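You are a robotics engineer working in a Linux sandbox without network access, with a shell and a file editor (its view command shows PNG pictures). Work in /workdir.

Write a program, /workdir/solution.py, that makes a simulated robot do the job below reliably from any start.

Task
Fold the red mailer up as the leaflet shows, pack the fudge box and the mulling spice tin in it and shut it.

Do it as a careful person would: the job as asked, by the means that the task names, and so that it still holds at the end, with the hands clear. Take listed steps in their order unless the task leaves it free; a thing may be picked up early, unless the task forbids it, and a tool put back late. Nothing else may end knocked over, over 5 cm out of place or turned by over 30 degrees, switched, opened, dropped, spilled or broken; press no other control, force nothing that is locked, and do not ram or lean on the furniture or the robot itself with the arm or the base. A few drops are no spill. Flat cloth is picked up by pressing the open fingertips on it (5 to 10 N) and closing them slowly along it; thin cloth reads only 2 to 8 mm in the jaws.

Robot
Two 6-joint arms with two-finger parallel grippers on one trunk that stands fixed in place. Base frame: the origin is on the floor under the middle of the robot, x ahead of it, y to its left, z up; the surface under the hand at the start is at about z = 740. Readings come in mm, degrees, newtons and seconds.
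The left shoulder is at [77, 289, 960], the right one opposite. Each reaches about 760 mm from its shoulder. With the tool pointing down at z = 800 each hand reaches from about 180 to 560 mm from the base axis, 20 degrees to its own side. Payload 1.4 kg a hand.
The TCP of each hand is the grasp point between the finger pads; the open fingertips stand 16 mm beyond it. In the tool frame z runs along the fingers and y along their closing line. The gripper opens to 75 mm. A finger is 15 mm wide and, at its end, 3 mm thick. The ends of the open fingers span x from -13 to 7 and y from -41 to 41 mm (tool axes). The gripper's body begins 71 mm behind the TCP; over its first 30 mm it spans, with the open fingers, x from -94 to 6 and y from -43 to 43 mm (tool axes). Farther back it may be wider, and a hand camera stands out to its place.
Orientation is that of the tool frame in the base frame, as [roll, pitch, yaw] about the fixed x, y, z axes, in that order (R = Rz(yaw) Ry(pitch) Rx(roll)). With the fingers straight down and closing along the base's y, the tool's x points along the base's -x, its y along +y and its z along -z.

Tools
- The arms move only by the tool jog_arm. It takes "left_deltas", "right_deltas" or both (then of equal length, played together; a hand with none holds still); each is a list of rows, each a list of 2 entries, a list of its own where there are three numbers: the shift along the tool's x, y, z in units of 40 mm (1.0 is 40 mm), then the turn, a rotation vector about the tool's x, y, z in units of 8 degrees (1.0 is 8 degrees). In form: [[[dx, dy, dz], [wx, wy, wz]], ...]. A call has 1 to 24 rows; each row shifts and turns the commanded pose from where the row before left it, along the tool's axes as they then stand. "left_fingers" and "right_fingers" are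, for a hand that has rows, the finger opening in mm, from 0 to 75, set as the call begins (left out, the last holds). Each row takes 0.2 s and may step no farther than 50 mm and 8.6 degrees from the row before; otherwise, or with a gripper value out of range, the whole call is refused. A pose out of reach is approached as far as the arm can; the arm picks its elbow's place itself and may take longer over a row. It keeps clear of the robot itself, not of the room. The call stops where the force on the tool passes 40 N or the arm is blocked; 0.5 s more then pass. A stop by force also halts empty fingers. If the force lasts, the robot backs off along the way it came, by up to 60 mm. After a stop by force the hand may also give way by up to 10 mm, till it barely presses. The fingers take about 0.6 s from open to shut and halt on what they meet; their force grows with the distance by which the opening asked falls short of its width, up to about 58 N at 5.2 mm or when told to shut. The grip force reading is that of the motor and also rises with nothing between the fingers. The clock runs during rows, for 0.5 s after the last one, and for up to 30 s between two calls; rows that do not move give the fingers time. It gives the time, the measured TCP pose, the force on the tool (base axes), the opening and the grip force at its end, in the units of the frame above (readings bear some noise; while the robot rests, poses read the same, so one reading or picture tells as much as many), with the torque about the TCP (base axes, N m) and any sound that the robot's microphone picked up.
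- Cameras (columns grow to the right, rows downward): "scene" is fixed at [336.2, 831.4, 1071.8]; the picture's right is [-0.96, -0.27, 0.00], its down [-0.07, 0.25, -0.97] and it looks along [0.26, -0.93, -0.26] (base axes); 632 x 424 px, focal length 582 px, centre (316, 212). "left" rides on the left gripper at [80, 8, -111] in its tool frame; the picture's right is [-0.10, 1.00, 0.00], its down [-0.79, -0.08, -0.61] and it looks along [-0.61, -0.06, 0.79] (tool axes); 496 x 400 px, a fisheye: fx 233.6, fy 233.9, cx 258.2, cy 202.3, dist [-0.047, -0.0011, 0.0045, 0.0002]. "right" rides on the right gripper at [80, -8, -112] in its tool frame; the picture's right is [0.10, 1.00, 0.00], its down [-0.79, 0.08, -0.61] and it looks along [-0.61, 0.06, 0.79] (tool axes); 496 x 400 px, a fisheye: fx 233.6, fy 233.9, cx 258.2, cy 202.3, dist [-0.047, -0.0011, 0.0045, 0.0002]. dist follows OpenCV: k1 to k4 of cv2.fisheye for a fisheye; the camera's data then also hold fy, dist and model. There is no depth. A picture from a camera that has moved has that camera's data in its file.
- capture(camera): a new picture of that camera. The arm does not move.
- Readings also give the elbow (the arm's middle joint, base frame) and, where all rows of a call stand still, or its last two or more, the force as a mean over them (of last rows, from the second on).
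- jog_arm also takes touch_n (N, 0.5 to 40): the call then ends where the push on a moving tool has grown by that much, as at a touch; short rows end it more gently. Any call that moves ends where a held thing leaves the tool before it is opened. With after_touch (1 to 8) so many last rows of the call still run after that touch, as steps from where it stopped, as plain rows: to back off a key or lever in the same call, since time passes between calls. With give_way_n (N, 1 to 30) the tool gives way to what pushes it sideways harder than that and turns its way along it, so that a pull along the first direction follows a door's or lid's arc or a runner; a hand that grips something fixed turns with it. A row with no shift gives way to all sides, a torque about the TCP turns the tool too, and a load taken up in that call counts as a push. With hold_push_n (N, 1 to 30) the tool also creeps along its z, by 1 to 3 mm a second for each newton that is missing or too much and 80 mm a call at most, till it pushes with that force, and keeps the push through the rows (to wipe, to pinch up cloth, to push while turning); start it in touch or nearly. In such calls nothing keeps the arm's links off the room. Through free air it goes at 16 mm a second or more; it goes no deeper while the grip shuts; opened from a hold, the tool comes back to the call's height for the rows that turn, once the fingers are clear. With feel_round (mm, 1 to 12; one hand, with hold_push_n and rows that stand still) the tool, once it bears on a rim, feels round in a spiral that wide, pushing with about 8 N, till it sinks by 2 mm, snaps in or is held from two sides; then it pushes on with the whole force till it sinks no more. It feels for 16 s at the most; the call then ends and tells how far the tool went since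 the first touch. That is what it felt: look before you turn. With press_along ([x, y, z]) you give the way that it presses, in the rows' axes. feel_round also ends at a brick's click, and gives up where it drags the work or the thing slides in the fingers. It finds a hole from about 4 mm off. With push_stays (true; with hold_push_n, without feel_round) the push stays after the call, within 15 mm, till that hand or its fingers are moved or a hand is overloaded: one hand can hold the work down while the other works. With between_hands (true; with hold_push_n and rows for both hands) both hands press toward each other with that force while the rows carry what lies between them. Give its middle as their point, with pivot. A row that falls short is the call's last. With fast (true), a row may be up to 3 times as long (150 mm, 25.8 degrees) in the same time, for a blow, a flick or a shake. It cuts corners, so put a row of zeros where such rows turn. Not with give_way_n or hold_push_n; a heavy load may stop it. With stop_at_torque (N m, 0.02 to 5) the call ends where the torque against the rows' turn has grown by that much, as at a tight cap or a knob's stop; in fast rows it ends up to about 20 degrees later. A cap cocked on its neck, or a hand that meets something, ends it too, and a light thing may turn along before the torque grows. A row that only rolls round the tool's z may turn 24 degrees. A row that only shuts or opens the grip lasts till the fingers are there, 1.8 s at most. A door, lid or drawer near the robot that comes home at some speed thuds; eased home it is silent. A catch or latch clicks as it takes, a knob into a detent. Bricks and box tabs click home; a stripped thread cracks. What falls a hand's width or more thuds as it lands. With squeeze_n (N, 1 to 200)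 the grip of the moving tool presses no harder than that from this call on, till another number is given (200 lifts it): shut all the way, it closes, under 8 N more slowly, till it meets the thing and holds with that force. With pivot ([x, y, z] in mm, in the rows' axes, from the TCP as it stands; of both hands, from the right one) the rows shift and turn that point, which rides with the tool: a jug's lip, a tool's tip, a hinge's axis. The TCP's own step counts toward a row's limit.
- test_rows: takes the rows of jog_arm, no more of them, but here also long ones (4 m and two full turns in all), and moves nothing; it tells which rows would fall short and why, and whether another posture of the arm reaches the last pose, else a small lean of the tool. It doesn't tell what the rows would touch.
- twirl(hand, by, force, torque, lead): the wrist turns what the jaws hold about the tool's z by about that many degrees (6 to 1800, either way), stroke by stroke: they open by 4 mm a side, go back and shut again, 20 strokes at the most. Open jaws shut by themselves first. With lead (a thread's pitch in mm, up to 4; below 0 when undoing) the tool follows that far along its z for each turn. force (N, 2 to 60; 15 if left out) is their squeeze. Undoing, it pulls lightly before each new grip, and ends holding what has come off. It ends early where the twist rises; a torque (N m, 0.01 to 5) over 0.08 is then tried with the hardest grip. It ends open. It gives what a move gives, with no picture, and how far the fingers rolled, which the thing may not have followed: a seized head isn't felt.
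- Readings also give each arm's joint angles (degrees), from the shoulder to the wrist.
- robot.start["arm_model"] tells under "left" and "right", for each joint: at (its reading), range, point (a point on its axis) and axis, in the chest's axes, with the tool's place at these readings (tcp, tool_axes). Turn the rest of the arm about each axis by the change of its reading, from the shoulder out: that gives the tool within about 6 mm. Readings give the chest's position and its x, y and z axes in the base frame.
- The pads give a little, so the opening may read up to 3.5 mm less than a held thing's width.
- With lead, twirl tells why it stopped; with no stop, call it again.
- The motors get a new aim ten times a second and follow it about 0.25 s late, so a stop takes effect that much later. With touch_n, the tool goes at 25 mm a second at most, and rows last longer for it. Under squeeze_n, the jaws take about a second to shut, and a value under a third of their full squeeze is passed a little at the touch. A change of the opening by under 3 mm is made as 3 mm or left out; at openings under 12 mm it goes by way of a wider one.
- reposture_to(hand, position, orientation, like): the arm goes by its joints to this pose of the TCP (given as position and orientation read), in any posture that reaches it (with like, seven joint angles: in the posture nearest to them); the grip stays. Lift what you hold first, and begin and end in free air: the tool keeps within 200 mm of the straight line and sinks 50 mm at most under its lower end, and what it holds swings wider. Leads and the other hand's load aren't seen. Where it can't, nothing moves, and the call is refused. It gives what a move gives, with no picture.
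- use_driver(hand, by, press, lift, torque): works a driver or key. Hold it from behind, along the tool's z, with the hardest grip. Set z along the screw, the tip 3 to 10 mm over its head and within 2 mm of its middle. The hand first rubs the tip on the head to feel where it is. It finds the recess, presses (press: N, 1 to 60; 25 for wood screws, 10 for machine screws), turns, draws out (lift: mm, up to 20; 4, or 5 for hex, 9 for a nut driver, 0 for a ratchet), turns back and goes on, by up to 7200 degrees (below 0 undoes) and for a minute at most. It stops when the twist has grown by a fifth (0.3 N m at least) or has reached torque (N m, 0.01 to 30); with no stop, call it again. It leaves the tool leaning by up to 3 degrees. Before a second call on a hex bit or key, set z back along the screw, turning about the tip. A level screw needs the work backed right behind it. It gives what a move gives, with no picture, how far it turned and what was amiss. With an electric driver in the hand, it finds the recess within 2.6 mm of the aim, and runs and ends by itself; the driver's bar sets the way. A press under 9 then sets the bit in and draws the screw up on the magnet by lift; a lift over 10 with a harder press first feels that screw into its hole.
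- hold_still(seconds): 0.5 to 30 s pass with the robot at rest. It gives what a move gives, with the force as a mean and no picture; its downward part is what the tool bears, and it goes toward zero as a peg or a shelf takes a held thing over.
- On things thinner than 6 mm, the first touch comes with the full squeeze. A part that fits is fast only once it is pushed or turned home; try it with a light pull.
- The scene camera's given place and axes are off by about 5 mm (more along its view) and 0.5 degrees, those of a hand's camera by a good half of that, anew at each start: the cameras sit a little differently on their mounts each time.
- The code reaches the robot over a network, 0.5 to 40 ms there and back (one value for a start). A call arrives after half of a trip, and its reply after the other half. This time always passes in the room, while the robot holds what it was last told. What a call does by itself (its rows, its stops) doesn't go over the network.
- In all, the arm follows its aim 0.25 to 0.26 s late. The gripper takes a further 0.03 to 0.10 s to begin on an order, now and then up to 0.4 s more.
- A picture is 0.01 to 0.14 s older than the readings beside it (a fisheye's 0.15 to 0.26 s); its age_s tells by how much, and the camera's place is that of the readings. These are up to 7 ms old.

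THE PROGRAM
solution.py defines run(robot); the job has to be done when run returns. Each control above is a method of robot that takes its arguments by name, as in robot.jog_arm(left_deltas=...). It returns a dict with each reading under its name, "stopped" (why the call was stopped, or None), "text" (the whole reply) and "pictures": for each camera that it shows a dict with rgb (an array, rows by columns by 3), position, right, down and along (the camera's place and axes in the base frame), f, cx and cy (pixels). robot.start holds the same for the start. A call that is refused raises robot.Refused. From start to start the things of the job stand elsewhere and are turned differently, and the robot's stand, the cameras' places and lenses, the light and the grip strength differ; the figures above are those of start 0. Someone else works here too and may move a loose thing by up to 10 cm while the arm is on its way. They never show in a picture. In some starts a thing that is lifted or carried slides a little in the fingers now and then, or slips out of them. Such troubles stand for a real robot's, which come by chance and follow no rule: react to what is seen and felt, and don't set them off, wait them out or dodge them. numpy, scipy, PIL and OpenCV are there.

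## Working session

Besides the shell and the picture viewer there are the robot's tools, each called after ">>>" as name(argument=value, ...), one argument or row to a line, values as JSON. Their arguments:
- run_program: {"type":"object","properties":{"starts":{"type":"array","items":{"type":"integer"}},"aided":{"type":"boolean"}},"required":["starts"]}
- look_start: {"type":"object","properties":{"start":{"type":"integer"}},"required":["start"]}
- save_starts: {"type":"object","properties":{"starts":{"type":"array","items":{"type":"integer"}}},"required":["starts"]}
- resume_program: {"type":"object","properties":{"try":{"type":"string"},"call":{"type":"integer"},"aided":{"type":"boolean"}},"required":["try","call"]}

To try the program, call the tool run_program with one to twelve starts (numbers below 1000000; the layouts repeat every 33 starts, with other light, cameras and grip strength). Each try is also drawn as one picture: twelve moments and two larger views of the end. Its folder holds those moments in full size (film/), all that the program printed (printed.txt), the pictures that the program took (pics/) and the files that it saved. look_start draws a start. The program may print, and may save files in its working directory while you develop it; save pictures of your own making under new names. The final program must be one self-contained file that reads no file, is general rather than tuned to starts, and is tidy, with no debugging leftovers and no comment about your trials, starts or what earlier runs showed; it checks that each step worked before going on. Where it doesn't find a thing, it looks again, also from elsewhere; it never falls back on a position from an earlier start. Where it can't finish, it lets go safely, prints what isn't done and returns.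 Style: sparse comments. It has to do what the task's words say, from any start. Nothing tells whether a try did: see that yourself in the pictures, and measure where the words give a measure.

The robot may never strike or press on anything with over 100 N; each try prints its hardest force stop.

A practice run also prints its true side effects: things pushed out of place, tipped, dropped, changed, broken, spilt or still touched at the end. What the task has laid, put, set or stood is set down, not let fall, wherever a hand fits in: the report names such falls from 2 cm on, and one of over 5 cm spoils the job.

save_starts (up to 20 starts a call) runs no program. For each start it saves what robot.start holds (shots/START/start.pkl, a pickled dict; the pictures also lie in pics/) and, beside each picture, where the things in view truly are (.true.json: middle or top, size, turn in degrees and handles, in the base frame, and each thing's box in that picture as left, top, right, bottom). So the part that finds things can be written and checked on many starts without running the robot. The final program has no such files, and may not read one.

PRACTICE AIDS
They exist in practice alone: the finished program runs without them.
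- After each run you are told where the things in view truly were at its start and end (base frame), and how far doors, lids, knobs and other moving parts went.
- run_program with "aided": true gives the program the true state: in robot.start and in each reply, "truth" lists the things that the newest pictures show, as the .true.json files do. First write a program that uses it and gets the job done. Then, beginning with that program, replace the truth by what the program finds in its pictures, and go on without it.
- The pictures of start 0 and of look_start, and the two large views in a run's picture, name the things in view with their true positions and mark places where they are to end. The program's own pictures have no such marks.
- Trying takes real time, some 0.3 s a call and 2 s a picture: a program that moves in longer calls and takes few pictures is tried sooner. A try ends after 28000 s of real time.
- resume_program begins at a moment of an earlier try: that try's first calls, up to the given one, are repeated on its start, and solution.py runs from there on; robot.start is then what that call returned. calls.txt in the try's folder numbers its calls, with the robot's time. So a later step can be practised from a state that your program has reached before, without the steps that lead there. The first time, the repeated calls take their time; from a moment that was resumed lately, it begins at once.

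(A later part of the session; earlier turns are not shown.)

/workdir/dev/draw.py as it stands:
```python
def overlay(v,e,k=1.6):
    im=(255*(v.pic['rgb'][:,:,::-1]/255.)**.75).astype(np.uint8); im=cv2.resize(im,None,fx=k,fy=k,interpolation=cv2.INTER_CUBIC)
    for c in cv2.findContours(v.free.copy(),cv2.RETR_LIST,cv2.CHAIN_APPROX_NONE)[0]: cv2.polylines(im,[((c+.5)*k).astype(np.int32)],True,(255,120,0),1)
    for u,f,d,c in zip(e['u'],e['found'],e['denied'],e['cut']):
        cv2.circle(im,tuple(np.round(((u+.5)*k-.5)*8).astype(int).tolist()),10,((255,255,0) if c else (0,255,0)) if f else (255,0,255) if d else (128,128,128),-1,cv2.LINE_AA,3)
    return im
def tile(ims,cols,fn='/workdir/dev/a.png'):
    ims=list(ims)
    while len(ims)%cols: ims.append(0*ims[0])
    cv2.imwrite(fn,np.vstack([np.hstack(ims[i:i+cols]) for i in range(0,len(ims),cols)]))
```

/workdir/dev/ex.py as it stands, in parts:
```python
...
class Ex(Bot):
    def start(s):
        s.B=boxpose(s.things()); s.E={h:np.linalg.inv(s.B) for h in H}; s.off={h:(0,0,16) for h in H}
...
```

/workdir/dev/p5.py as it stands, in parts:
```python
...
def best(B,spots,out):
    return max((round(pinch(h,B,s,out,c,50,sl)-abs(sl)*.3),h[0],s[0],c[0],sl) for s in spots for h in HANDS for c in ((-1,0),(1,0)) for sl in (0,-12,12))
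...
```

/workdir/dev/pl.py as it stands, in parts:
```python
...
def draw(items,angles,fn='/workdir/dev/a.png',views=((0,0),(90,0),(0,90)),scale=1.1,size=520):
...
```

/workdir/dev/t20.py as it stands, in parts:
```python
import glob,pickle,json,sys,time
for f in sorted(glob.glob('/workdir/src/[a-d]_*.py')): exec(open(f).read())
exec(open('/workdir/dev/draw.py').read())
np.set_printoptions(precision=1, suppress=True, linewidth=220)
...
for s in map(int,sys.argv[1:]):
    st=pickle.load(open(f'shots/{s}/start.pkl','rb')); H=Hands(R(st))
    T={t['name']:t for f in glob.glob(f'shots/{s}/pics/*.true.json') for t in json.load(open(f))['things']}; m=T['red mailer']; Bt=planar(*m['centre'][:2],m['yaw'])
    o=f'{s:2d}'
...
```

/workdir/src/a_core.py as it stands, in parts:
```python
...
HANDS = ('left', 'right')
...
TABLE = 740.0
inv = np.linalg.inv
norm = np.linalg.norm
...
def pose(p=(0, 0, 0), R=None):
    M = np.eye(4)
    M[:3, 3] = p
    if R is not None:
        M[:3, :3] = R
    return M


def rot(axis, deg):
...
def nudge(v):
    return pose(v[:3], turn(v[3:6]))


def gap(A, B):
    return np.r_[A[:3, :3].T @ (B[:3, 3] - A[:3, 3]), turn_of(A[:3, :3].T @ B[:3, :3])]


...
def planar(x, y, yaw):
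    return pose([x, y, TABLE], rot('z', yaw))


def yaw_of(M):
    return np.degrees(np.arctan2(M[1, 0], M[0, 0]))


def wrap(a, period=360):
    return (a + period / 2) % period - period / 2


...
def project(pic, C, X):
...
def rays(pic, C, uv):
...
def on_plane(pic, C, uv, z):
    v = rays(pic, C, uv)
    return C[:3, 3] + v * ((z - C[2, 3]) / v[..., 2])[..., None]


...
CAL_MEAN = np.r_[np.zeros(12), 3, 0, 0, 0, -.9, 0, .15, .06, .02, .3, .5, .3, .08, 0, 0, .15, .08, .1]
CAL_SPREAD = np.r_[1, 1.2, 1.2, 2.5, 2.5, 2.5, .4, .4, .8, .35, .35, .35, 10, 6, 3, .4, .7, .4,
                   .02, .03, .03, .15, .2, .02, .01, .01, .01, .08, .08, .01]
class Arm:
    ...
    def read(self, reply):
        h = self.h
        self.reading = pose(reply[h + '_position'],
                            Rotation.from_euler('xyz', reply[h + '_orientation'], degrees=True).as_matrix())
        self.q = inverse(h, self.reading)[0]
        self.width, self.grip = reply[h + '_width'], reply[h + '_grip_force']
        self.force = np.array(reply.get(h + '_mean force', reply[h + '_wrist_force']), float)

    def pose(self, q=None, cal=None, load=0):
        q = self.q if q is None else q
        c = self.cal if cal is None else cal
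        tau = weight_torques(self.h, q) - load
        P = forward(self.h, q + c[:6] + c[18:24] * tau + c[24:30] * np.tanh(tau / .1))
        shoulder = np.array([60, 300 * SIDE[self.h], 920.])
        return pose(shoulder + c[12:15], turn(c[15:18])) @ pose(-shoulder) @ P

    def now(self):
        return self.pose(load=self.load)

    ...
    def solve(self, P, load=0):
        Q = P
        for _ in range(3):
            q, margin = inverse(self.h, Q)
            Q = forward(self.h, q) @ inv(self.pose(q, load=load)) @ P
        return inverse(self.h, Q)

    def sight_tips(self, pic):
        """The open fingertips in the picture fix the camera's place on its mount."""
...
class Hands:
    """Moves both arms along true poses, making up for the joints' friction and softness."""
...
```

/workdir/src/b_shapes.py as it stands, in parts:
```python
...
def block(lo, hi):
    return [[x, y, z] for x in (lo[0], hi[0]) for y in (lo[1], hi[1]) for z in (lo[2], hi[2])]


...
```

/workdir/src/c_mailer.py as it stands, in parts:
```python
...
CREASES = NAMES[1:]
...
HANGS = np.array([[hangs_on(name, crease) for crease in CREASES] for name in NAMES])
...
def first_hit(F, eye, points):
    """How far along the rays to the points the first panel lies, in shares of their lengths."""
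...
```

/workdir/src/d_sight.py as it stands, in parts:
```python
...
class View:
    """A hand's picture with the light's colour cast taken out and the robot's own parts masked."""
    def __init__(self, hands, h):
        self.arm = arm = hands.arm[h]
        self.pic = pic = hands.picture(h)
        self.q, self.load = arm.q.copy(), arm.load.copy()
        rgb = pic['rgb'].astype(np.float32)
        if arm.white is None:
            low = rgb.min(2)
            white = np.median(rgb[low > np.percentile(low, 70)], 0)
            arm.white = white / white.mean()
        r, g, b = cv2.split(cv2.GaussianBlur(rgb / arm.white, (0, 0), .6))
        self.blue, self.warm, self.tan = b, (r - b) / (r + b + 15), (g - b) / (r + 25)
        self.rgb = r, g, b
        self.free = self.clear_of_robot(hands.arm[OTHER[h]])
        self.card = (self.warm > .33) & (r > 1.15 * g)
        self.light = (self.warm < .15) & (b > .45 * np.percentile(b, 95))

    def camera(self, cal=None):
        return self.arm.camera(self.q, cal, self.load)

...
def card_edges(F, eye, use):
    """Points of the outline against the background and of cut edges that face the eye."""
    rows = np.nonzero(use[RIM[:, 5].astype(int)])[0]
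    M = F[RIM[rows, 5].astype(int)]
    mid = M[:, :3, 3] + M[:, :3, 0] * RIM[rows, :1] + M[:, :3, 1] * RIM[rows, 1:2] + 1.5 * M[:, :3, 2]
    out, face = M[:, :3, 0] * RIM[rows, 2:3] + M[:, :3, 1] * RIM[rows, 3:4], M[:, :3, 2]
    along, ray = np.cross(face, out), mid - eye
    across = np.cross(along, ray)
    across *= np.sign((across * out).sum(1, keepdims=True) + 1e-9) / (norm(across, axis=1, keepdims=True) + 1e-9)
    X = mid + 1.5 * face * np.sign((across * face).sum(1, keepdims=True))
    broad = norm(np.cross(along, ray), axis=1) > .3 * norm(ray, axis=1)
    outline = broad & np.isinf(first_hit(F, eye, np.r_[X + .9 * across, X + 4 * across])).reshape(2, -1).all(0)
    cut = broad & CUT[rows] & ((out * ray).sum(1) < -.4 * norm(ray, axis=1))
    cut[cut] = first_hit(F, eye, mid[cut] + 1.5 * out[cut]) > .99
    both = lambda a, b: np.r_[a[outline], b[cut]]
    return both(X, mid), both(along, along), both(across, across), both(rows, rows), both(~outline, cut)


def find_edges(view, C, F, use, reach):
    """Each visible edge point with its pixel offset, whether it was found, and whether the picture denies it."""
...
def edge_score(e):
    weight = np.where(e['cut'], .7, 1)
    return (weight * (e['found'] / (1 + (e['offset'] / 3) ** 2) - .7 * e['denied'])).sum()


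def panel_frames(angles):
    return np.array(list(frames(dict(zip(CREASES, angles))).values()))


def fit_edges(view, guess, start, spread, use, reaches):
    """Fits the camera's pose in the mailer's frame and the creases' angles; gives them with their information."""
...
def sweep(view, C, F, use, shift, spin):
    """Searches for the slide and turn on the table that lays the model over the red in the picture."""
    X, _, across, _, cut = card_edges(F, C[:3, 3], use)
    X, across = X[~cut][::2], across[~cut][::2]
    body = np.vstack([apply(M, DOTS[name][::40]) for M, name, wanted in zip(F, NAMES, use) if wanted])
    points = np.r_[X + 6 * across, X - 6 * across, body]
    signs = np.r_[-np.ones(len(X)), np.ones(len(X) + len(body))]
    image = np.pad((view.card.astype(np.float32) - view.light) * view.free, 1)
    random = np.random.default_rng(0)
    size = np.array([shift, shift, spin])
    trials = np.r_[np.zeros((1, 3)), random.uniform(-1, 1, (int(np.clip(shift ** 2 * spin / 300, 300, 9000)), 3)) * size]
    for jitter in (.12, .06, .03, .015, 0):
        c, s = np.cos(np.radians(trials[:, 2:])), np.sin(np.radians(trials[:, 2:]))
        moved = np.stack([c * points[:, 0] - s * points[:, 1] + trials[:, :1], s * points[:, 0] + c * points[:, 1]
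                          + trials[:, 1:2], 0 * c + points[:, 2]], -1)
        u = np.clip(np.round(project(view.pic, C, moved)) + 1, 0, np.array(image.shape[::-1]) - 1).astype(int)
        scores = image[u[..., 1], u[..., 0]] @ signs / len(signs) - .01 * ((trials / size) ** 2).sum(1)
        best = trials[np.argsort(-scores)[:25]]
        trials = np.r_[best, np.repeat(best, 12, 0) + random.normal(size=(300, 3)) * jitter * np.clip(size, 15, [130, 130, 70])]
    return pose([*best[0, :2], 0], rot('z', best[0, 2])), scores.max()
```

View /workdir/dev/a.png

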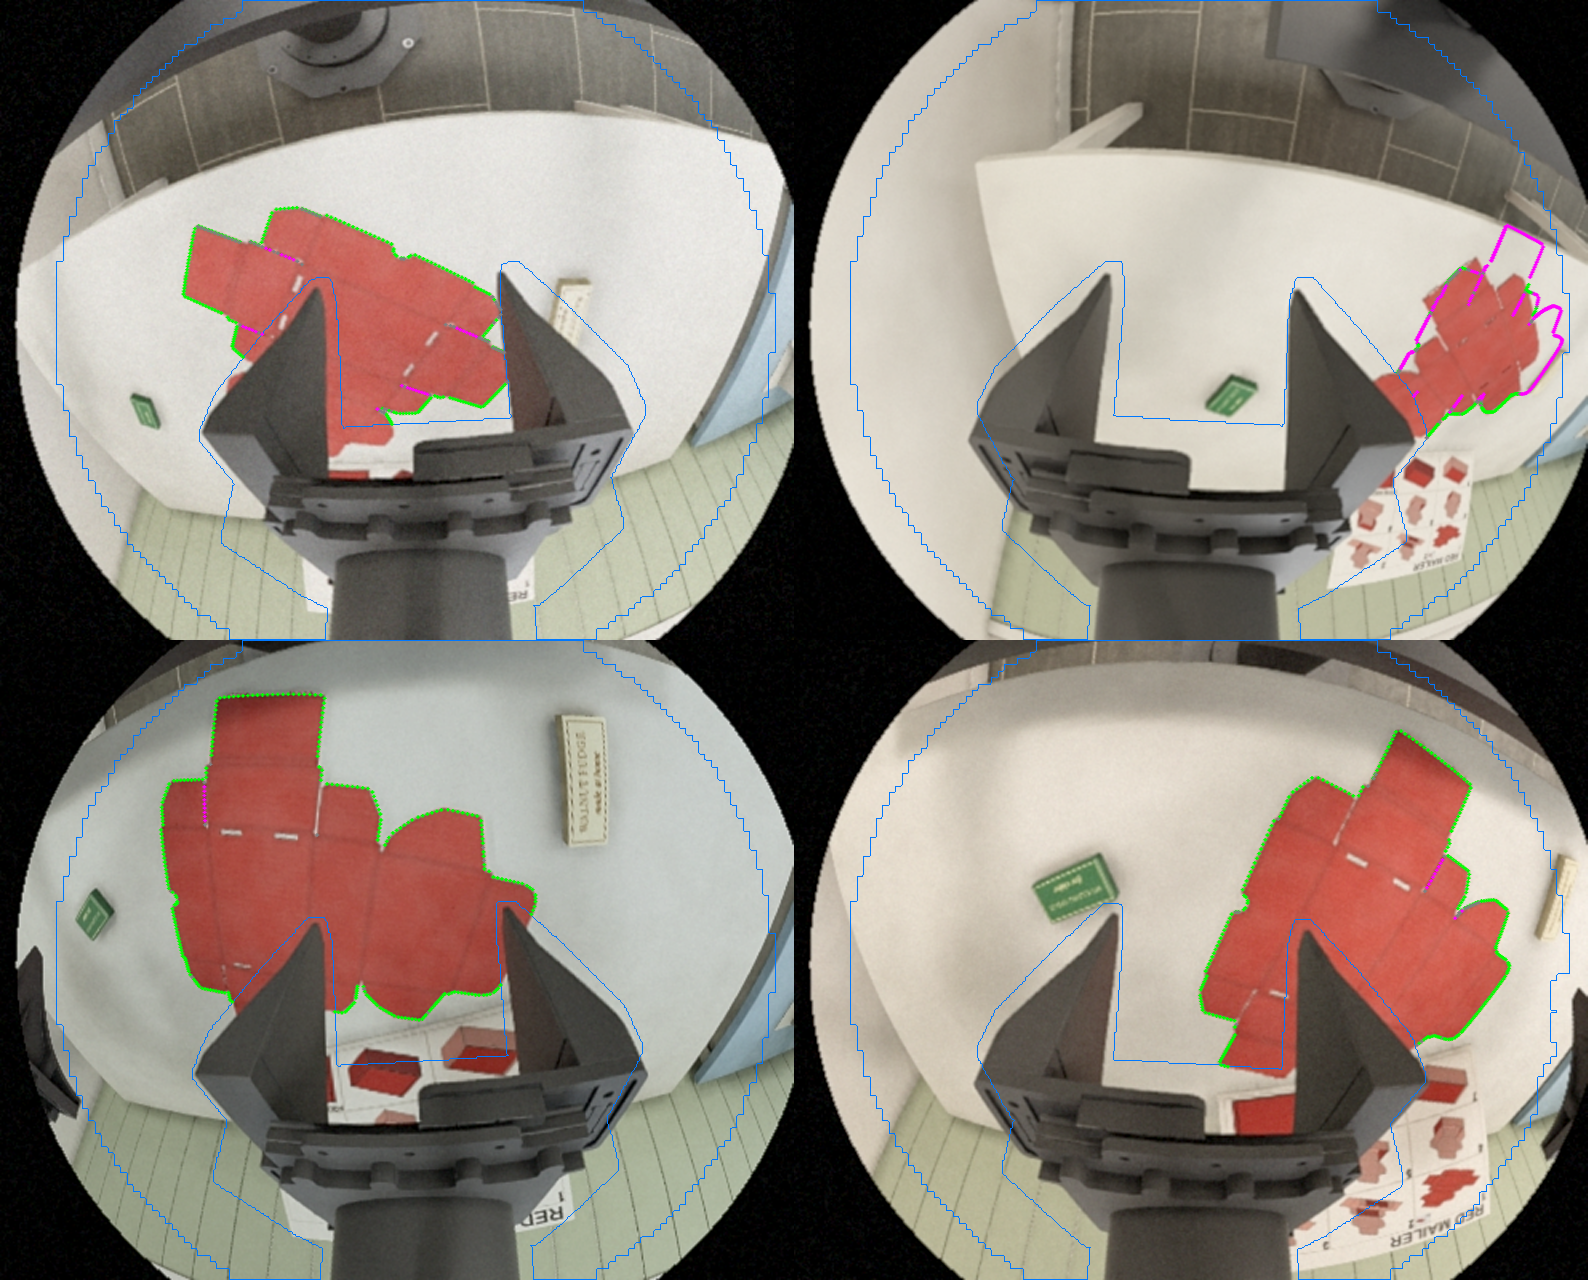

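```bash
cd /workdir; python3 - <<'E'
s=open('src/d_sight.py').read()
s=s.replace("""    cut[cut] = first_hit(F, eye, mid[cut] + 1.5 * out[cut]) > .99
""","""    cut[cut] = ((first_hit(F, eye, mid[cut] + 1.5 * out[cut]) > .99)
                & (np.abs(first_hit(F, eye, mid[cut] + 5 * out[cut]) - 1) > .02))
""")
s=s.replace("""        self.rgb = r, g, b
""","""        self.green = (g - r) / (g + r + 15)
""")
s+='''

class Tracker:
    """Kalman filter over both arms' calibration, the mailer's place and its creases' angles."""
    CAL = {'left': slice(0, 30), 'right': slice(30, 60)}
    PLACE, ANGLES = slice(60, 63), slice(63, None)

    def __init__(self, hands):
        self.hands = hands
        self.x = np.r_[CAL_MEAN, CAL_MEAN, 400, 0, 0, np.zeros(len(CREASES))]
        self.P = np.diag(np.r_[CAL_SPREAD, CAL_SPREAD, 200, 200, 180, np.full(len(CREASES), .2)] ** 2)
        self.rocking = .1

    @property
    def B(self):
        return planar(*self.x[self.PLACE])

    @property
    def angles(self):
        return dict(zip(CREASES, self.x[self.ANGLES]))

    def doubt(self, name):
        k = 63 + CREASES.index(name)
        return np.sqrt(self.P[k, k])

    def expect(self, angles, spread):
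        for name, angle in angles.items():
            k = 63 + CREASES.index(name)
            self.x[k], self.P[k], self.P[:, k] = angle, 0, 0
            self.P[k, k] = spread ** 2

    def loosen(self, spread, *names):
        for name in names:
            k = 63 + CREASES.index(name)
            self.P[k, k] += spread ** 2

    def moved(self, shift, spin, to=None):
        if to is not None:
            self.x[self.PLACE] = *to[:2, 3], yaw_of(to)
        self.P[self.PLACE, self.PLACE] += np.diag([shift, shift, spin]) ** 2

    def predict(self, view, x):
        """The camera in the mailer's frame, and how it and the angles change with the state."""
        seen_from = lambda x: inv(planar(*x[self.PLACE])) @ view.camera(x[self.CAL[view.arm.h]])
        C, J = seen_from(x), np.zeros((6 + len(CREASES), len(x)))
        for k in np.r_[self.CAL[view.arm.h], self.PLACE]:
            J[:6, k] = gap(C, seen_from(x + .01 * (np.arange(len(x)) == k))) / .01
        J[6:, self.ANGLES] = np.eye(len(CREASES))
        return C, J

    def noise(self, C):
        rock = np.column_stack([gap(C, nudge(v) @ C) for v in np.diag([0, 0, 1.5, 1, 1, 0]) * self.rocking])
        N = np.diag(np.r_[[.4] * 3, [.1] * 3, [.3] * len(CREASES)] ** 2)
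        N[:6, :6] += rock @ rock.T
        return N

    def match(self, view, search, spin=0):
        """Fits the model to the picture; search gives ranges for the creases that may stand anywhere."""
        C0, J = self.predict(view, self.x)
        spread = J @ self.P @ J.T + self.noise(C0)
        guess = C0, self.x[self.ANGLES]
        C, angles = pose(R=rot('z', -spin)) @ C0, guess[1].copy()
        use = ~HANGS[:, [CREASES.index(name) for name in search]].any(1)
        shift = 3 * np.sqrt(np.trace(spread[:3, :3]) / 2 + np.trace(spread[3:6, 3:6]) * 4)
        if shift > 14:
            yaw = np.sqrt(self.P[62, 62])
            C = inv(sweep(view, C, panel_frames(angles), use, min(shift, 230), min(3 * yaw + 3, 30))) @ C
        wide = (16, 12) if shift > 30 else ()
        C, angles = fit_edges(view, guess, (C, angles), spread, use, wide + (9, 6, 4))[:2]
        for name, (low, high) in search.items():
            k = CREASES.index(name)
            use = ~HANGS[:, [CREASES.index(n) for n in list(search)[list(search).index(name) + 1:]]].any(1)

            def merit(angle):
                F = panel_frames(np.where(np.arange(len(angles)) == k, angle, angles))
                return edge_score(find_edges(view, C, F, use, 4)) - ((angle - guess[1][k]) / self.doubt(name)) ** 2 / 2

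            angles[k] = max(np.arange(low, high + 1, 4), key=merit)
        C, angles, information, pull = fit_edges(view, guess, (C, angles), spread, use, (6, 4, 3, 2.5))
        e, off = find_edges(view, C, panel_frames(angles), use, 2.5), np.r_[gap(C0, C), angles - guess[1]]
        found, surprise = e['found'].sum(), off @ np.linalg.solve(spread, off)
        good = found > 25 and e['denied'].sum() < .35 * found and surprise < 45
        return dict(C=C, angles=angles, information=information, pull=pull, good=good, score=edge_score(e) - surprise / 2,
                    edges=e, surprise=surprise)

    def absorb(self, view, fit):
        one = np.eye(len(fit['pull']))
        soften = inv(one + fit['information'] @ self.noise(fit['C']))
        information, pull = soften @ fit['information'], soften @ fit['pull']
        x = self.x.copy()
        x[self.PLACE] = *(B := view.camera() @ inv(fit['C']))[:2, 3], x[62] + wrap(yaw_of(B) - x[62])
        for _ in range(3):
            C, J = self.predict(view, x)
            gain = self.P @ J.T @ inv(one + information @ J @ self.P @ J.T)
            off = np.r_[gap(fit['C'], C), x[self.ANGLES] - fit['angles']] + J @ (self.x - x)
            x = self.x + gain @ (pull - information @ off)
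        P = self.P - gain @ information @ J @ self.P
        self.x, self.P = x, (P + P.T) / 2
        for h, arm in self.hands.arm.items():
            before = arm.now()
            arm.cal = x[self.CAL[h]].copy()
            arm.goal = arm.now() @ inv(before) @ arm.goal

    def look(self, h, search=None):
        """Takes a picture and brings the state up to date; tells whether the mailer was recognised."""
        self.view = view = View(self.hands, h)
        view.arm.sight_tips(view.pic)
        offsets = np.arange(6) + self.CAL[h].start
        self.P[offsets, offsets] += .06 ** 2
        search, sure = search or {}, self.P.copy()
        if self.P[62, 62] > 90 ** 2:
            fit = max((self.match(view, search, spin) for spin in range(0, 360, 45)), key=lambda f: f['score'])
        else:
            fit = self.match(view, search)
        for shift, spin, bend in ((8, 3, 4), (45, 12, 6)):
            if fit['good']:
                break
            report_look(self, view, fit, 'BAD') #dev
            self.moved(shift, spin)
            self.loosen(bend, *[name for name, angle in self.angles.items() if abs(angle) > 3])
            fit = self.match(view, search)
        if fit['good']:
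            before = self.B, view.camera() #dev
            self.absorb(view, fit)
            report_look(self, view, fit, 'ok', before) #dev
        else:
            report_look(self, view, fit, 'LOST') #dev
            self.P = sure
        return fit['good']


ITEMS = {'fudge box': dict(size=(125, 42, 18), squeeze=11), 'mulling spice tin': dict(size=(80, 48, 18), squeeze=22)}
BEARINGS = np.array([[np.cos(a), np.sin(a)] for a in np.arange(32) * np.pi / 16])


def find_item(view, name, floor=TABLE):
    """Pose of the item's underside, its size as it lies, and whether all of it shows; None if it is not seen."""
    if name == 'fudge box':
        mask = (view.tan > .075) & (view.green < .02) & (view.green > -.16)
    else:
        mask = (view.green > .1) & (view.tan > -.02)
    mask = cv2.morphologyEx((mask & (view.free > 0)).astype(np.uint8), cv2.MORPH_CLOSE, np.ones((3, 3), np.uint8))
    mask = cv2.morphologyEx(mask, cv2.MORPH_OPEN, np.ones((3, 3), np.uint8))
    C, fits = view.camera(), []
    eye, open_view = C[:3, 3], cv2.erode(view.free, np.ones((7, 7), np.uint8))
    a, b, c = ITEMS[name]['size']
    for contour in cv2.findContours(mask, cv2.RETR_EXTERNAL, cv2.CHAIN_APPROX_NONE)[0]:
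        pixels = contour[:, 0]
        if len(pixels) < 30 or rays(view.pic, C, pixels)[:, 2].max() > -.2:
            continue
        ground = on_plane(view.pic, C, pixels, floor)[:, :2]
        middle = ground.mean(0)
        if not (130 < middle[0] < 830 and abs(middle[1]) < 680 and .25 < cv2.contourArea(ground.astype(np.float32)) / (a * b) < 5):
            continue
        reach = ground @ BEARINGS.T
        shown = open_view[pixels[:, 1], pixels[:, 0]][reach.argmax(0)] > 0
        for size, handicap in (((a, b, c), 0), ((a, c, b), 1.5)):
            corners = np.array(block((-size[0] / 2, -size[1] / 2, 0), (size[0] / 2, size[1] / 2, size[2])))

            def misfit(v):
                X = corners @ rot('z', v[2]).T + [v[0], v[1], floor] - eye
                d = ((eye + X * (floor - eye[2]) / X[:, 2:])[:, :2] @ BEARINGS.T).max(0) - reach.max(0) - v[3]
                return np.r_[np.where(shown | (d < 0), d, .05 * d), 2 * v[3]]

            for yaw in (0, 60, 120):
                fit = least_squares(misfit, [*middle, yaw, 0], loss='soft_l1', f_scale=2, max_nfev=25)
                error = np.sqrt(2 * fit.cost / len(BEARINGS)) * 200 / max(200, norm(np.r_[middle, floor] - eye))
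                fits.append((error + handicap + 2 * (1 - shown.mean()), pose([*fit.x[:2], floor], rot('z', fit.x[2])), size, shown.mean()))
    if fits and (best := min(fits, key=lambda f: f[0]))[0] < 4.5:
        return dict(pose=best[1], size=best[2], whole=best[3] > .8, error=best[0])
'''
s=s.replace("""    return pose([*best[0, :2], 0], rot('z', best[0, 2])), scores.max()""","""    return pose([*best[0, :2], 0], rot('z', best[0, 2]))""")
open('src/d_sight.py','w').write(s)
E
cat > dev/t21.py <<'E'
import glob,pickle,json,sys,time
for f in sorted(glob.glob('/workdir/src/[a-d]_*.py')): exec(open(f).read())
exec(open('/workdir/dev/draw.py').read())
np.set_printoptions(precision=0, suppress=True, linewidth=220)
class R:
    def __init__(s,st): s.start=st
    def capture(s,camera): return s.start
def report_look(T,v,fit,tag,before=None):
    global o
    o+=f" {tag}:{fit['edges']['found'].sum()}/{fit['edges']['denied'].sum()}/{fit['surprise']:.0f}"
for s in map(int,sys.argv[1:]):
    st=pickle.load(open(f'shots/{s}/start.pkl','rb')); H=Hands(R(st)); K=Tracker(H)
    T={t['name']:t for f in glob.glob(f'shots/{s}/pics/*.true.json') for t in json.load(open(f))['things']}; m=T['red mailer']; Bt=planar(*m['centre'][:2],m['yaw'])
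    o=f'{s:2d}'; t0=time.time(); vs=[]
    for h in HANDS: K.look(h); vs.append(K.view)
    o+=f' {gap(Bt,K.B)[[0,1,5]]} {time.time()-t0:.1f}s'
    for n in ITEMS:
        o+=' |'
        for v in vs:
            it=find_item(v,n); t=T.get(n)
            if it and t:
                g=gap(K.B@inv(Bt)@planar(*t['centre'][:2],t['yaw']),it['pose']); o+=f" {np.array([g[0],g[1],wrap(g[5],180)])}e{it['error']:.1f}{'' if it['whole'] else 'p'}{'' if it['size'][2]==18 else 'SIDE'}"
            else: o+=' -'
    print(o)
E
python3 dev/t21.py $(seq 0 32) | sed -E 's/ +/ /g; s/\. / /g; s/\.\]/]/g'
```

```text
 0 ok:201/0/9 ok:250/0/1 [-6 -0 1] 3.0s | - [ -1 -10 -8]e1.3p | [-4 6 4]e0.6 [-1 4 -4]e0.8
 1 ok:278/0/1 ok:264/1/4 [ 0 -1 -2] 2.9s | [2 3 0]e0.7 [7 9 9]e2.1p | [1 1 4]e0.9 [-1 1 -3]e0.8
 2 ok:278/2/13 ok:286/1/2 [2 4 1] 2.9s | - [ -9 -9 -12]e1.1 | - [ 2 -4 -1]e0.9
 3 ok:241/1/7 ok:269/0/4 [5 9 2] 3.3s | - [-2 -4 -5]e0.7 | - [-1 5 -0]e0.9
 4 ok:285/1/2 ok:151/1/1 [ 4 -13 0] 3.0s | [-1 20 -1]e2.1p - | [ 2 -3 1]e0.7 -
 5 ok:227/0/3 ok:200/1/1 [2 4 1] 3.0s | [ -6 -7 -11]e1.9 - | [ 2 0 -3]e0.9 -
 6 ok:230/1/13 ok:213/0/2 [ 6 5 -1] 2.9s | [-7 -7 -3]e1.9p - | [-3 1 13]e0.7 [2 3 2]e1.7p
 7 ok:270/0/11 ok:202/3/3 [ 4 2 -1] 3.0s | [ 337 -505 -21]e1.6p [ 8 -10 10]e0.7 | [ 3 -2 -0]e0.7 [16 5 55]e2.1p
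 8 ok:283/0/5 ok:282/1/4 [-2 -3 -0] 2.9s | [ 5 7 -10]e1.9 - | [-2 -1 1]e0.8 -
 9 ok:290/3/9 ok:239/2/1 [4 4 1] 3.0s | [ 1 -3 -3]e1.7p [-5 -3 -4]e0.5 | [ 1 -1 -12]e0.8 [1 1 1]e1.2p
10 ok:218/0/5 ok:159/1/3 [-2 -7 1] 2.7s | [-6 3 4]e1.8 - | [-0 6 1]e0.8 [ 7 -3 -1]e1.9p
11 ok:168/0/11 ok:173/5/1 [-1 -1 0] 2.7s | [116 399 -22]e3.0p [-3 -1 -0]e1.2p | - -
12 ok:208/1/45 ok:284/1/1 [ 0 4 -0] 2.8s | [ 290 -303 -86]e2.0 [ 0 -8 1]e0.9 | - [ 1 -1 -1]e1.3p
13 ok:290/0/8 ok:293/1/13 [4 3 1] 2.9s | [ 0 1 -0]e0.7 - | [-2 4 -0]e0.9 [-1 -3 -4]e1.7p
14 ok:248/2/3 ok:268/0/3 [ 7 2 -2] 3.1s | [-1 -4 0]e0.9 [ 17 -16 21]e1.9p | [ 0 1 -1]e0.9 [-1 4 -1]e0.9
15 ok:278/3/10 ok:238/0/2 [2 7 1] 3.1s | [ 96 457 -37]e3.6 [-3 3 -1]e0.9 | - [ 0 -0 -2]e0.8
16 ok:303/0/2 ok:294/0/1 [-0 8 -0] 3.1s | [-275 -339 80]e3.5p [-5 -8 -2]e1.1 | [6 3 4]e1.8p [ 0 2 -2]e0.8
17 ok:294/1/1 ok:274/1/1 [ 5 4 -0] 3.4s | [-1 -2 1]e0.5 [-799 46 13]e1.3 | [5 1 1]e0.8 [ 1 3 -2]e1.1
18 ok:248/7/22 ok:164/0/1 [ -8 -11 0] 3.1s | - [-0 4 -3]e1.5p | - -
19 ok:250/0/3 ok:259/4/2 [-2 2 0] 3.0s | [-4 2 1]e1.4 [340 776 72]e1.8 | [ 1 -1 3]e0.9 [ 2 -1 -3]e1.4p
20 ok:237/2/29 ok:213/5/8 [ 4 -2 -1] 3.1s | [286 345 -65]e2.7p [-1 0 1]e0.6 | [ 8 -32 -89]e1.8p -
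21 ok:260/1/21 ok:296/0/3 [ 3 1 -0] 3.0s | [ 5 4 -4]e1.9p [-9 4 8]e0.8 | - [ 0 -1 0]e0.7
22 ok:300/0/9 ok:286/2/7 [-0 -0 -1] 3.0s | [ 7 3 -3]e1.2 - | [-1 -0 0]e0.8 -
23 ok:288/0/1 ok:295/1/1 [11 -5 1] 3.1s | - [-0 22 0]e1.5 | [ 1 -1 0]e0.8 [ 1 -0 -0]e1.0
24 ok:239/1/36 ok:282/0/5 [ 5 -6 -1] 3.2s | [ 4 450 -18]e2.7p - | - [-1 -1 2]e1.6p
25 ok:293/1/11 ok:283/1/4 [-2 1 2] 3.3s | - [-12 17 7]e2.0p | [-4 1 1]e0.7 [-2 -2 2]e0.7
26 ok:202/3/3 ok:233/0/4 [ 8 14 0] 2.9s | [-9 11 15]e2.1 [ -9 -11 -11]e1.1 | - [-2 -0 -2]e0.7
27 ok:228/0/2 ok:204/3/8 [ -9 -10 -0] 3.2s | [-235 -273 83]e4.3 [ -3 -14 -6]e1.1 | [ 2 -1 5]e0.8 -
28 ok:251/1/15 ok:250/7/4 [ 5 -1 -1] 3.0s | - [ 3 6 -1]e0.7 | - -
29 ok:238/4/5 ok:216/2/5 [ 0 -11 -0] 2.7s | [-1 12 13]e1.8p [-881 -186 24]e4.1 | - -
30 ok:230/4/2 ok:178/4/4 [-2 -5 -1] 2.9s | [461 140 -36]e1.1 - | [ 2 1 -1]e0.8 -
31 ok:308/0/2 ok:306/0/4 [ 1 -2 -0] 3.0s | [ 2 11 -2]e2.0 [-10 9 5]e1.7p | - [-4 1 -3]e0.8
32 ok:227/2/6 ok:231/0/3 [-0 5 0] 3.0s | - [ 3 5 -3]e0.7 | [-1 -1 1]e1.6p -
```

```bash
cd /workdir; cat > dev/t22.py <<'E'
import glob,pickle,json,sys,time
for f in sorted(glob.glob('/workdir/src/[a-d]_*.py')): exec(open(f).read())
exec(open('/workdir/dev/draw.py').read())
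class R:
    def __init__(s,st): s.start=st
    def capture(s,camera): return s.start
ims=[]
for a in sys.argv[1:]:
    s,h=int(a[:-1]),{'l':'left','r':'right'}[a[-1]]
    H=Hands(R(pickle.load(open(f'shots/{s}/start.pkl','rb')))); v=View(H,h)
    t=np.clip(v.tan*1000+60,0,255).astype(np.uint8); im=np.dstack([t,t,t]); im[(v.tan>.075)&(v.green<.02)&(v.green>-.16)&(v.free>0)]=(0,0,255)
    a_=v.pic['rgb'][:,:,::-1].copy(); cv2.putText(a_,a,(3,14),0,.5,(0,255,255)); ims+=[cv2.resize(x,(397,320)) for x in (a_,im)]
tile(ims,4)
E
python3 dev/t22.py 12l 17r 19r 25l 30l 2l 23l 5l
```

```text
(no output)
```

View /workdir/dev/a.png

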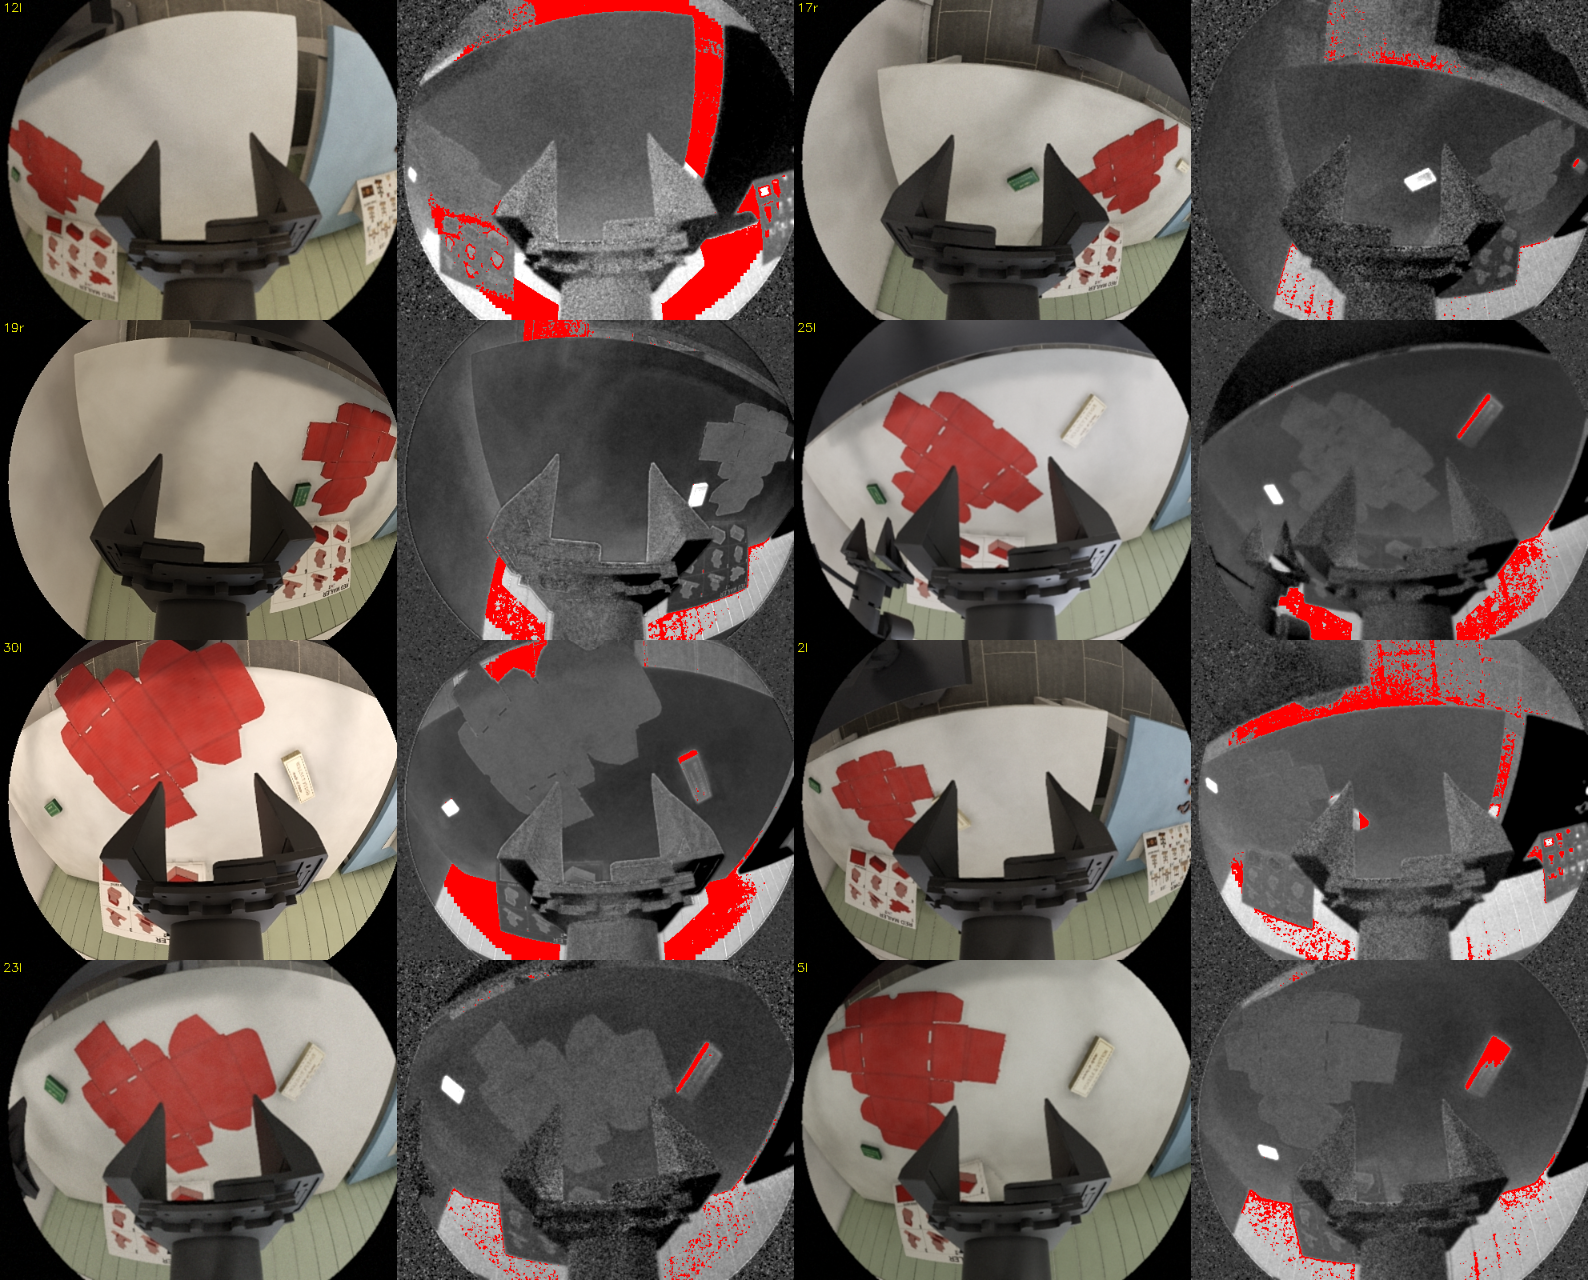

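```bash
cd /workdir; python3 - <<'E'
s=open('src/d_sight.py').read()
i=s.index("ITEMS = {")
s=s[:i]+'''ITEMS = {'fudge box': dict(size=(125, 42, 18), squeeze=11), 'mulling spice tin': dict(size=(80, 48, 18), squeeze=22)}
BEARINGS = np.array([[np.cos(a), np.sin(a)] for a in np.arange(32) * np.pi / 16])
CELL, CORNER = 1.6, np.array([120, -680])


def from_above(view, height, *images):
    """The images as they would look on a level plane; columns run along x, rows along y."""
    x, y = np.meshgrid(np.arange(448) * CELL + CORNER[0], np.arange(848) * CELL + CORNER[1])
    u = project(view.pic, view.camera(), np.stack([x, y, np.full(x.shape, height)], -1)).astype(np.float32)
    return [cv2.remap(image.astype(np.float32), u[..., 0], u[..., 1], cv2.INTER_LINEAR) for image in images]


def item_blobs(view, name, height):
    """Outlines of patches of the item's colour, and which of their points border on what is in view."""
    tan, green, blue, card, light, free = from_above(view, height, view.tan, view.green, view.blue, view.card, view.light, view.free)
    ground, free = (card + light > .5) & (free > .99), free > .99
    if name == 'fudge box':
        tan = cv2.GaussianBlur(tan - .5 * green * (green > -.12), (0, 0), 1)
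        plain = np.where((light > .9) & free, tan, np.median(tan[(light > .9) & free]) if (light[free] > .9).any() else 0)
        plain = cv2.medianBlur(np.clip(plain[::4, ::4] * 1000 + 100, 0, 255).astype(np.uint8), 25)
        tan -= (cv2.resize(plain.astype(np.float32), tan.shape[::-1]) - 100) / 1000
        masks = [(tan > level) & (green < .02) & (green > -.2) for level in (.016, .028, .05, .09)]
    else:
        masks = [(green > level) & (tan > -.02) for level in (.07, .14)]
    a, b, _ = ITEMS[name]['size']
    square = lambda n: np.ones((n, n), np.uint8)
    open_view = cv2.erode(free.astype(np.uint8), square(7))
    for mask in masks:
        mask = cv2.morphologyEx((mask & free).astype(np.uint8), cv2.MORPH_CLOSE, square(3))
        for contour in cv2.findContours(cv2.morphologyEx(mask, cv2.MORPH_OPEN, square(5)), cv2.RETR_EXTERNAL,
                                        cv2.CHAIN_APPROX_NONE)[0]:
            area, cells = cv2.contourArea(contour), contour[:, 0]
            if not .3 < area * CELL ** 2 / (a * b) < 4 or area < .75 * cv2.contourArea(cv2.convexHull(contour)):
                continue
            filled = cv2.drawContours(np.zeros_like(mask), [contour], 0, 1, -1)
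            around = (cv2.dilate(filled, square(21)) > cv2.dilate(filled, square(9))) & free
            if around.any() and (height > TABLE + 10 or ground[around].mean() > .7):
                yield cells * CELL + CORNER, open_view[cells[:, 1], cells[:, 0]] > 0


def find_item(view, name, floor=TABLE):
    """The item's underside pose and its size as it lies, or None if it is not seen."""
    eye, fits = view.camera()[:3, 3], []
    a, b, c = ITEMS[name]['size']
    for outline, shown in item_blobs(view, name, floor + 9):
        reach, middle = outline @ BEARINGS.T, outline.mean(0)
        shown = shown[reach.argmax(0)]
        for size, handicap in (((a, b, c), 0), ((a, c, b), 1.2)):
            corners = np.array(block((-size[0] / 2, -size[1] / 2, 0), (size[0] / 2, size[1] / 2, size[2])))

            def misfit(v):
                X = corners @ rot('z', v[2]).T + [v[0], v[1], floor] - eye
                d = ((eye + X * (floor + 9 - eye[2]) / X[:, 2:])[:, :2] @ BEARINGS.T).max(0) - reach.max(0) - v[3]
                return np.r_[np.where(shown | (d < 0), d, .05 * d), 2 * v[3]]

            for yaw in (0, 60, 120):
                fit = least_squares(misfit, [*middle, yaw, 0], loss='soft_l1', f_scale=2, max_nfev=20)
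                error = np.sqrt(2 * fit.cost / len(BEARINGS)) * 200 / max(200, norm(np.r_[middle, floor] - eye))
                fits.append(dict(pose=pose([*fit.x[:2], floor], rot('z', fit.x[2])), size=size, whole=shown.mean() > .8,
                                 error=error + handicap + 3 * (1 - shown.mean())))
    return min((fit for fit in fits if fit['error'] < 3.2), key=lambda fit: fit['error'], default=None)
'''
open('src/d_sight.py','w').write(s)
E
python3 dev/t21.py $(seq 0 32) | sed -E 's/ +/ /g; s/\. / /g; s/\.\]/]/g; s/ok:[^|]*\|//'
```

```text
 0  [-2 3 4]e2.2p [3 1 1]e0.8 | [-5 6 4]e0.5 [-1 3 -4]e0.6
 1  [2 2 0]e0.5 [-0 6 4]e1.9p | [1 2 2]e0.7 [-1 2 -3]e1.0
 2  [ 27 -447 32]e1.7p [ 2 -1 -1]e0.4 | - [ 1 -4 -1]e0.9
 3  - [ 1 0 -3]e0.4 | - [-1 5 -2]e0.8
 4  [1 2 0]e1.2p [-572 13 27]e2.2p | [ 2 -3 0]e0.6 -
 5  [-3 0 -0]e0.8 [ 684 -735 52]e3.0p | [ 1 -1 -1]e0.7 -
 6  [-6 -7 -3]e2.0p - | [-0 1 6]e0.7 [1 3 1]e2.1p
 7  [-239 302 66]e1.0 [-3 1 -3]e0.3 | [ 2 -2 -0]e0.6 [ 0 -0 -2]e2.0p
 8  [ 6 5 -2]e1.6 [-41 23 44]e1.9p | [-2 -1 1]e0.7 -
 9  [ -3 -10 -12]e2.1p [-1 -2 -1]e0.3 | [ -2 -2 -10]e0.6 [2 0 2]e1.2p
10  [-2 1 1]e0.5 - | [-0 5 -2]e0.6 [ 2 2 -5]e2.0p
11  - [-7 0 -1]e1.2p | - -
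12  [ 369 -294 -86]e1.2 [-2 -4 0]e0.5 | - [-0 -1 -2]e1.3
13  [1 2 0]e0.6 - | [-3 3 -1]e0.7 [-1 -3 -4]e2.0p
14  [-3 -2 -0]e0.4 [ 8 -1 0]e1.9p | [ 0 1 -1]e0.8 [-0 3 -1]e0.8
15  [ 28 512 -33]e2.6 [-4 3 -1]e1.1 | - [ 0 -1 -2]e0.7
16  [-6 -1 -2]e0.6 [-3 -3 -1]e0.5 | [-12 17 84]e2.1p [ 1 2 -3]e0.7
17  [-0 -2 1]e0.4 [-49 9 70]e1.9p | [4 1 1]e0.7 [-3 2 -9]e1.3
18  [-147 569 -57]e1.1 [-1 2 -2]e1.1p | [-10 4 -9]e0.6 -
19  [-1 -1 -1]e1.8p [-241 707 79]e2.7p | [ 1 -1 2]e0.8 [ 1 -2 -4]e1.2p
20  - [ 2 -2 -4]e0.4 | [ 4 -3 3]e2.2p -
21  [ 4 1 -0]e2.2p [-1 1 1]e0.4 | - [ 1 -1 0]e0.7
22  [ 2 -0 -0]e0.5 [487 796 72]e1.8 | [-1 -1 0]e0.7 -
23  [ 3 7 -4]e1.4 [-6 8 2]e1.2 | [ 1 -2 -0]e0.7 [ 1 -1 -0]e1.0
24  - [-760 -10 -26]e2.1p | - [-1 -1 2]e2.0p
25  [ 6 7 -2]e1.0 [-4 8 7]e2.1p | [-5 2 2]e0.6 [-3 -2 2]e0.7
26  [ 203 -560 55]e1.3 [-3 -2 -1]e0.4 | - [-1 -1 -2]e0.6
27  [-7 -2 -1]e1.3 [ 0 -4 3]e0.4 | [ 1 -0 5]e0.7 -
28  - [ 2 2 -0]e0.4 | [ -5 1 -16]e1.9p -
29  [-9 11 15]e2.3p - | [ 1 -2 -1]e0.7 -
30  [-6 -0 -1]e0.6 [ 179 -406 58]e0.9 | [ 3 1 -1]e0.6 -
31  [ 0 5 -1]e0.8 [-287 -293 43]e1.1 | - [-4 1 -3]e0.7
32  - [ 1 2 -1]e0.3 | [-3 -5 7]e1.9p -
```

```bash
cd /workdir; python3 - <<'E'
s=open('src/d_sight.py').read()
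s=s.replace("""            if around.any() and (height > TABLE + 10 or ground[around].mean() > .7):
""","""            if not around.any():
                continue
            DBG.append((cells.mean(0) * CELL + CORNER, ground[around].mean(), np.median(print_[filled > 0]), np.median(print_[around]), np.median(tan[filled > 0]), np.median(blue[filled > 0])/np.median(blue[around]))) #dev
            if height > TABLE + 10 or ground[around].mean() > .7:
""")
s=s.replace("""    a, b, _ = ITEMS[name]['size']
    square""","""    smooth = cv2.GaussianBlur(blue, (0, 0), 4)
    print_ = np.abs(cv2.GaussianBlur(blue, (0, 0), .8) - smooth) / (smooth + 10)
    a, b, _ = ITEMS[name]['size']
    square""")
open('src/d_sight.py','w').write(s)
s=open('dev/t21.py').read()
s=s[:s.index("    for n in ITEMS:")]+'''    t=T['fudge box']; c=(K.B@inv(Bt)@planar(*t['centre'][:2],t['yaw']))[:2,3]
    for v in vs:
        DBG=[]; list(item_blobs(v,'fudge box',749))
        for d in DBG: ALL.append([s,norm(d[0]-c)<45,*d[1:]])
A=np.array(ALL); np.set_printoptions(precision=3)
print(np.percentile(A[A[:,1]>0][:,2:],[0,2,5,10,50,100],axis=0)); print(A[A[:,1]==0][:,[0,2,3,4,5,6]])
'''
open('dev/t23.py','w').write('ALL=[]\n'+s)
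E
python3 dev/t23.py $(seq 0 32)
```

```text
[[0.951 0.01  0.003 0.044 0.496]
 [0.971 0.011 0.003 0.048 0.556]
 [0.982 0.012 0.003 0.054 0.627]
 [0.994 0.017 0.004 0.059 0.689]
 [1.    0.042 0.008 0.092 0.866]
 [1.    0.175 0.025 0.162 0.98 ]]
[[ 0.     1.     0.044  0.006  0.048  0.936]
 [ 0.     1.     0.001  0.002  0.019  0.989]
 [ 1.     0.924  0.077  0.008  0.069  0.617]
 ...
 [32.     0.842  0.045  0.016  0.093  0.311]
 [32.     0.839  0.039  0.036  0.096  0.314]
 [32.     0.648  0.048  0.047  0.101  0.397]]
```

```bash
cd /workdir; cat >> dev/t23.py <<'E'
F=A[A[:,1]==0]; k=(F[:,2]>.93)&(F[:,3]>.008)&(F[:,3]>1.3*F[:,4])&(F[:,6]>.45)&(F[:,5]>.035); print(len(F),F[k][:,[0,2,3,4,5,6]])
E
python3 dev/t23.py $(seq 0 32) | tail -12
```

```text
 [21.     1.     0.03   0.004  0.086  0.942]
 [21.     1.     0.033  0.004  0.089  0.962]
 [26.     1.     0.049  0.013  0.036  0.575]
 [26.     1.     0.093  0.028  0.036  0.62 ]
 [26.     1.     0.142  0.036  0.044  0.581]
 [29.     0.979  0.04   0.009  0.076  0.869]
 [29.     0.978  0.043  0.009  0.079  0.874]
 [30.     0.98   0.036  0.006  0.048  0.578]
 [30.     0.978  0.035  0.011  0.051  0.531]
 [31.     0.946  0.171  0.065  0.082  0.905]
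 [31.     0.945  0.171  0.072  0.083  0.875]
 [31.     0.982  0.042  0.008  0.043  0.771]]
```

```bash
cd /workdir; python3 - <<'E'
s=open('src/d_sight.py').read()
i=s.index("            if not around.any():"); j=s.index("                yield cells")
s=s[:i]+'''            inside = filled > 0
            lettered = np.median(texture[inside]) > .009 and np.median(tan[inside]) > .035
            if around.any() and lettered and (height > TABLE + 10 or ground[around].mean() > .93):
'''+s[j:]
s=s.replace("print_ =","texture =")
open('src/d_sight.py','w').write(s)
E
python3 dev/t21.py $(seq 0 32) | sed -E 's/ +/ /g; s/\. / /g; s/\.\]/]/g; s/ok:[^|]*\|//' | grep -E '[0-9]{3}|- - \||\| - -'
```

```text
 4  [1 2 0]e1.2p [-572 13 27]e2.2p | [ 2 -3 0]e0.6 -
11  - [-7 0 -1]e1.2p | - -
24  - [-760 -10 -26]e2.1p | - [-1 -1 2]e2.0p
26  [ 203 -560 55]e1.3 [-3 -2 -1]e0.4 | - [-1 -1 -2]e0.6
30  [-6 -0 -1]e0.6 [ 179 -406 58]e0.9 | [ 3 1 -1]e0.6 -
```

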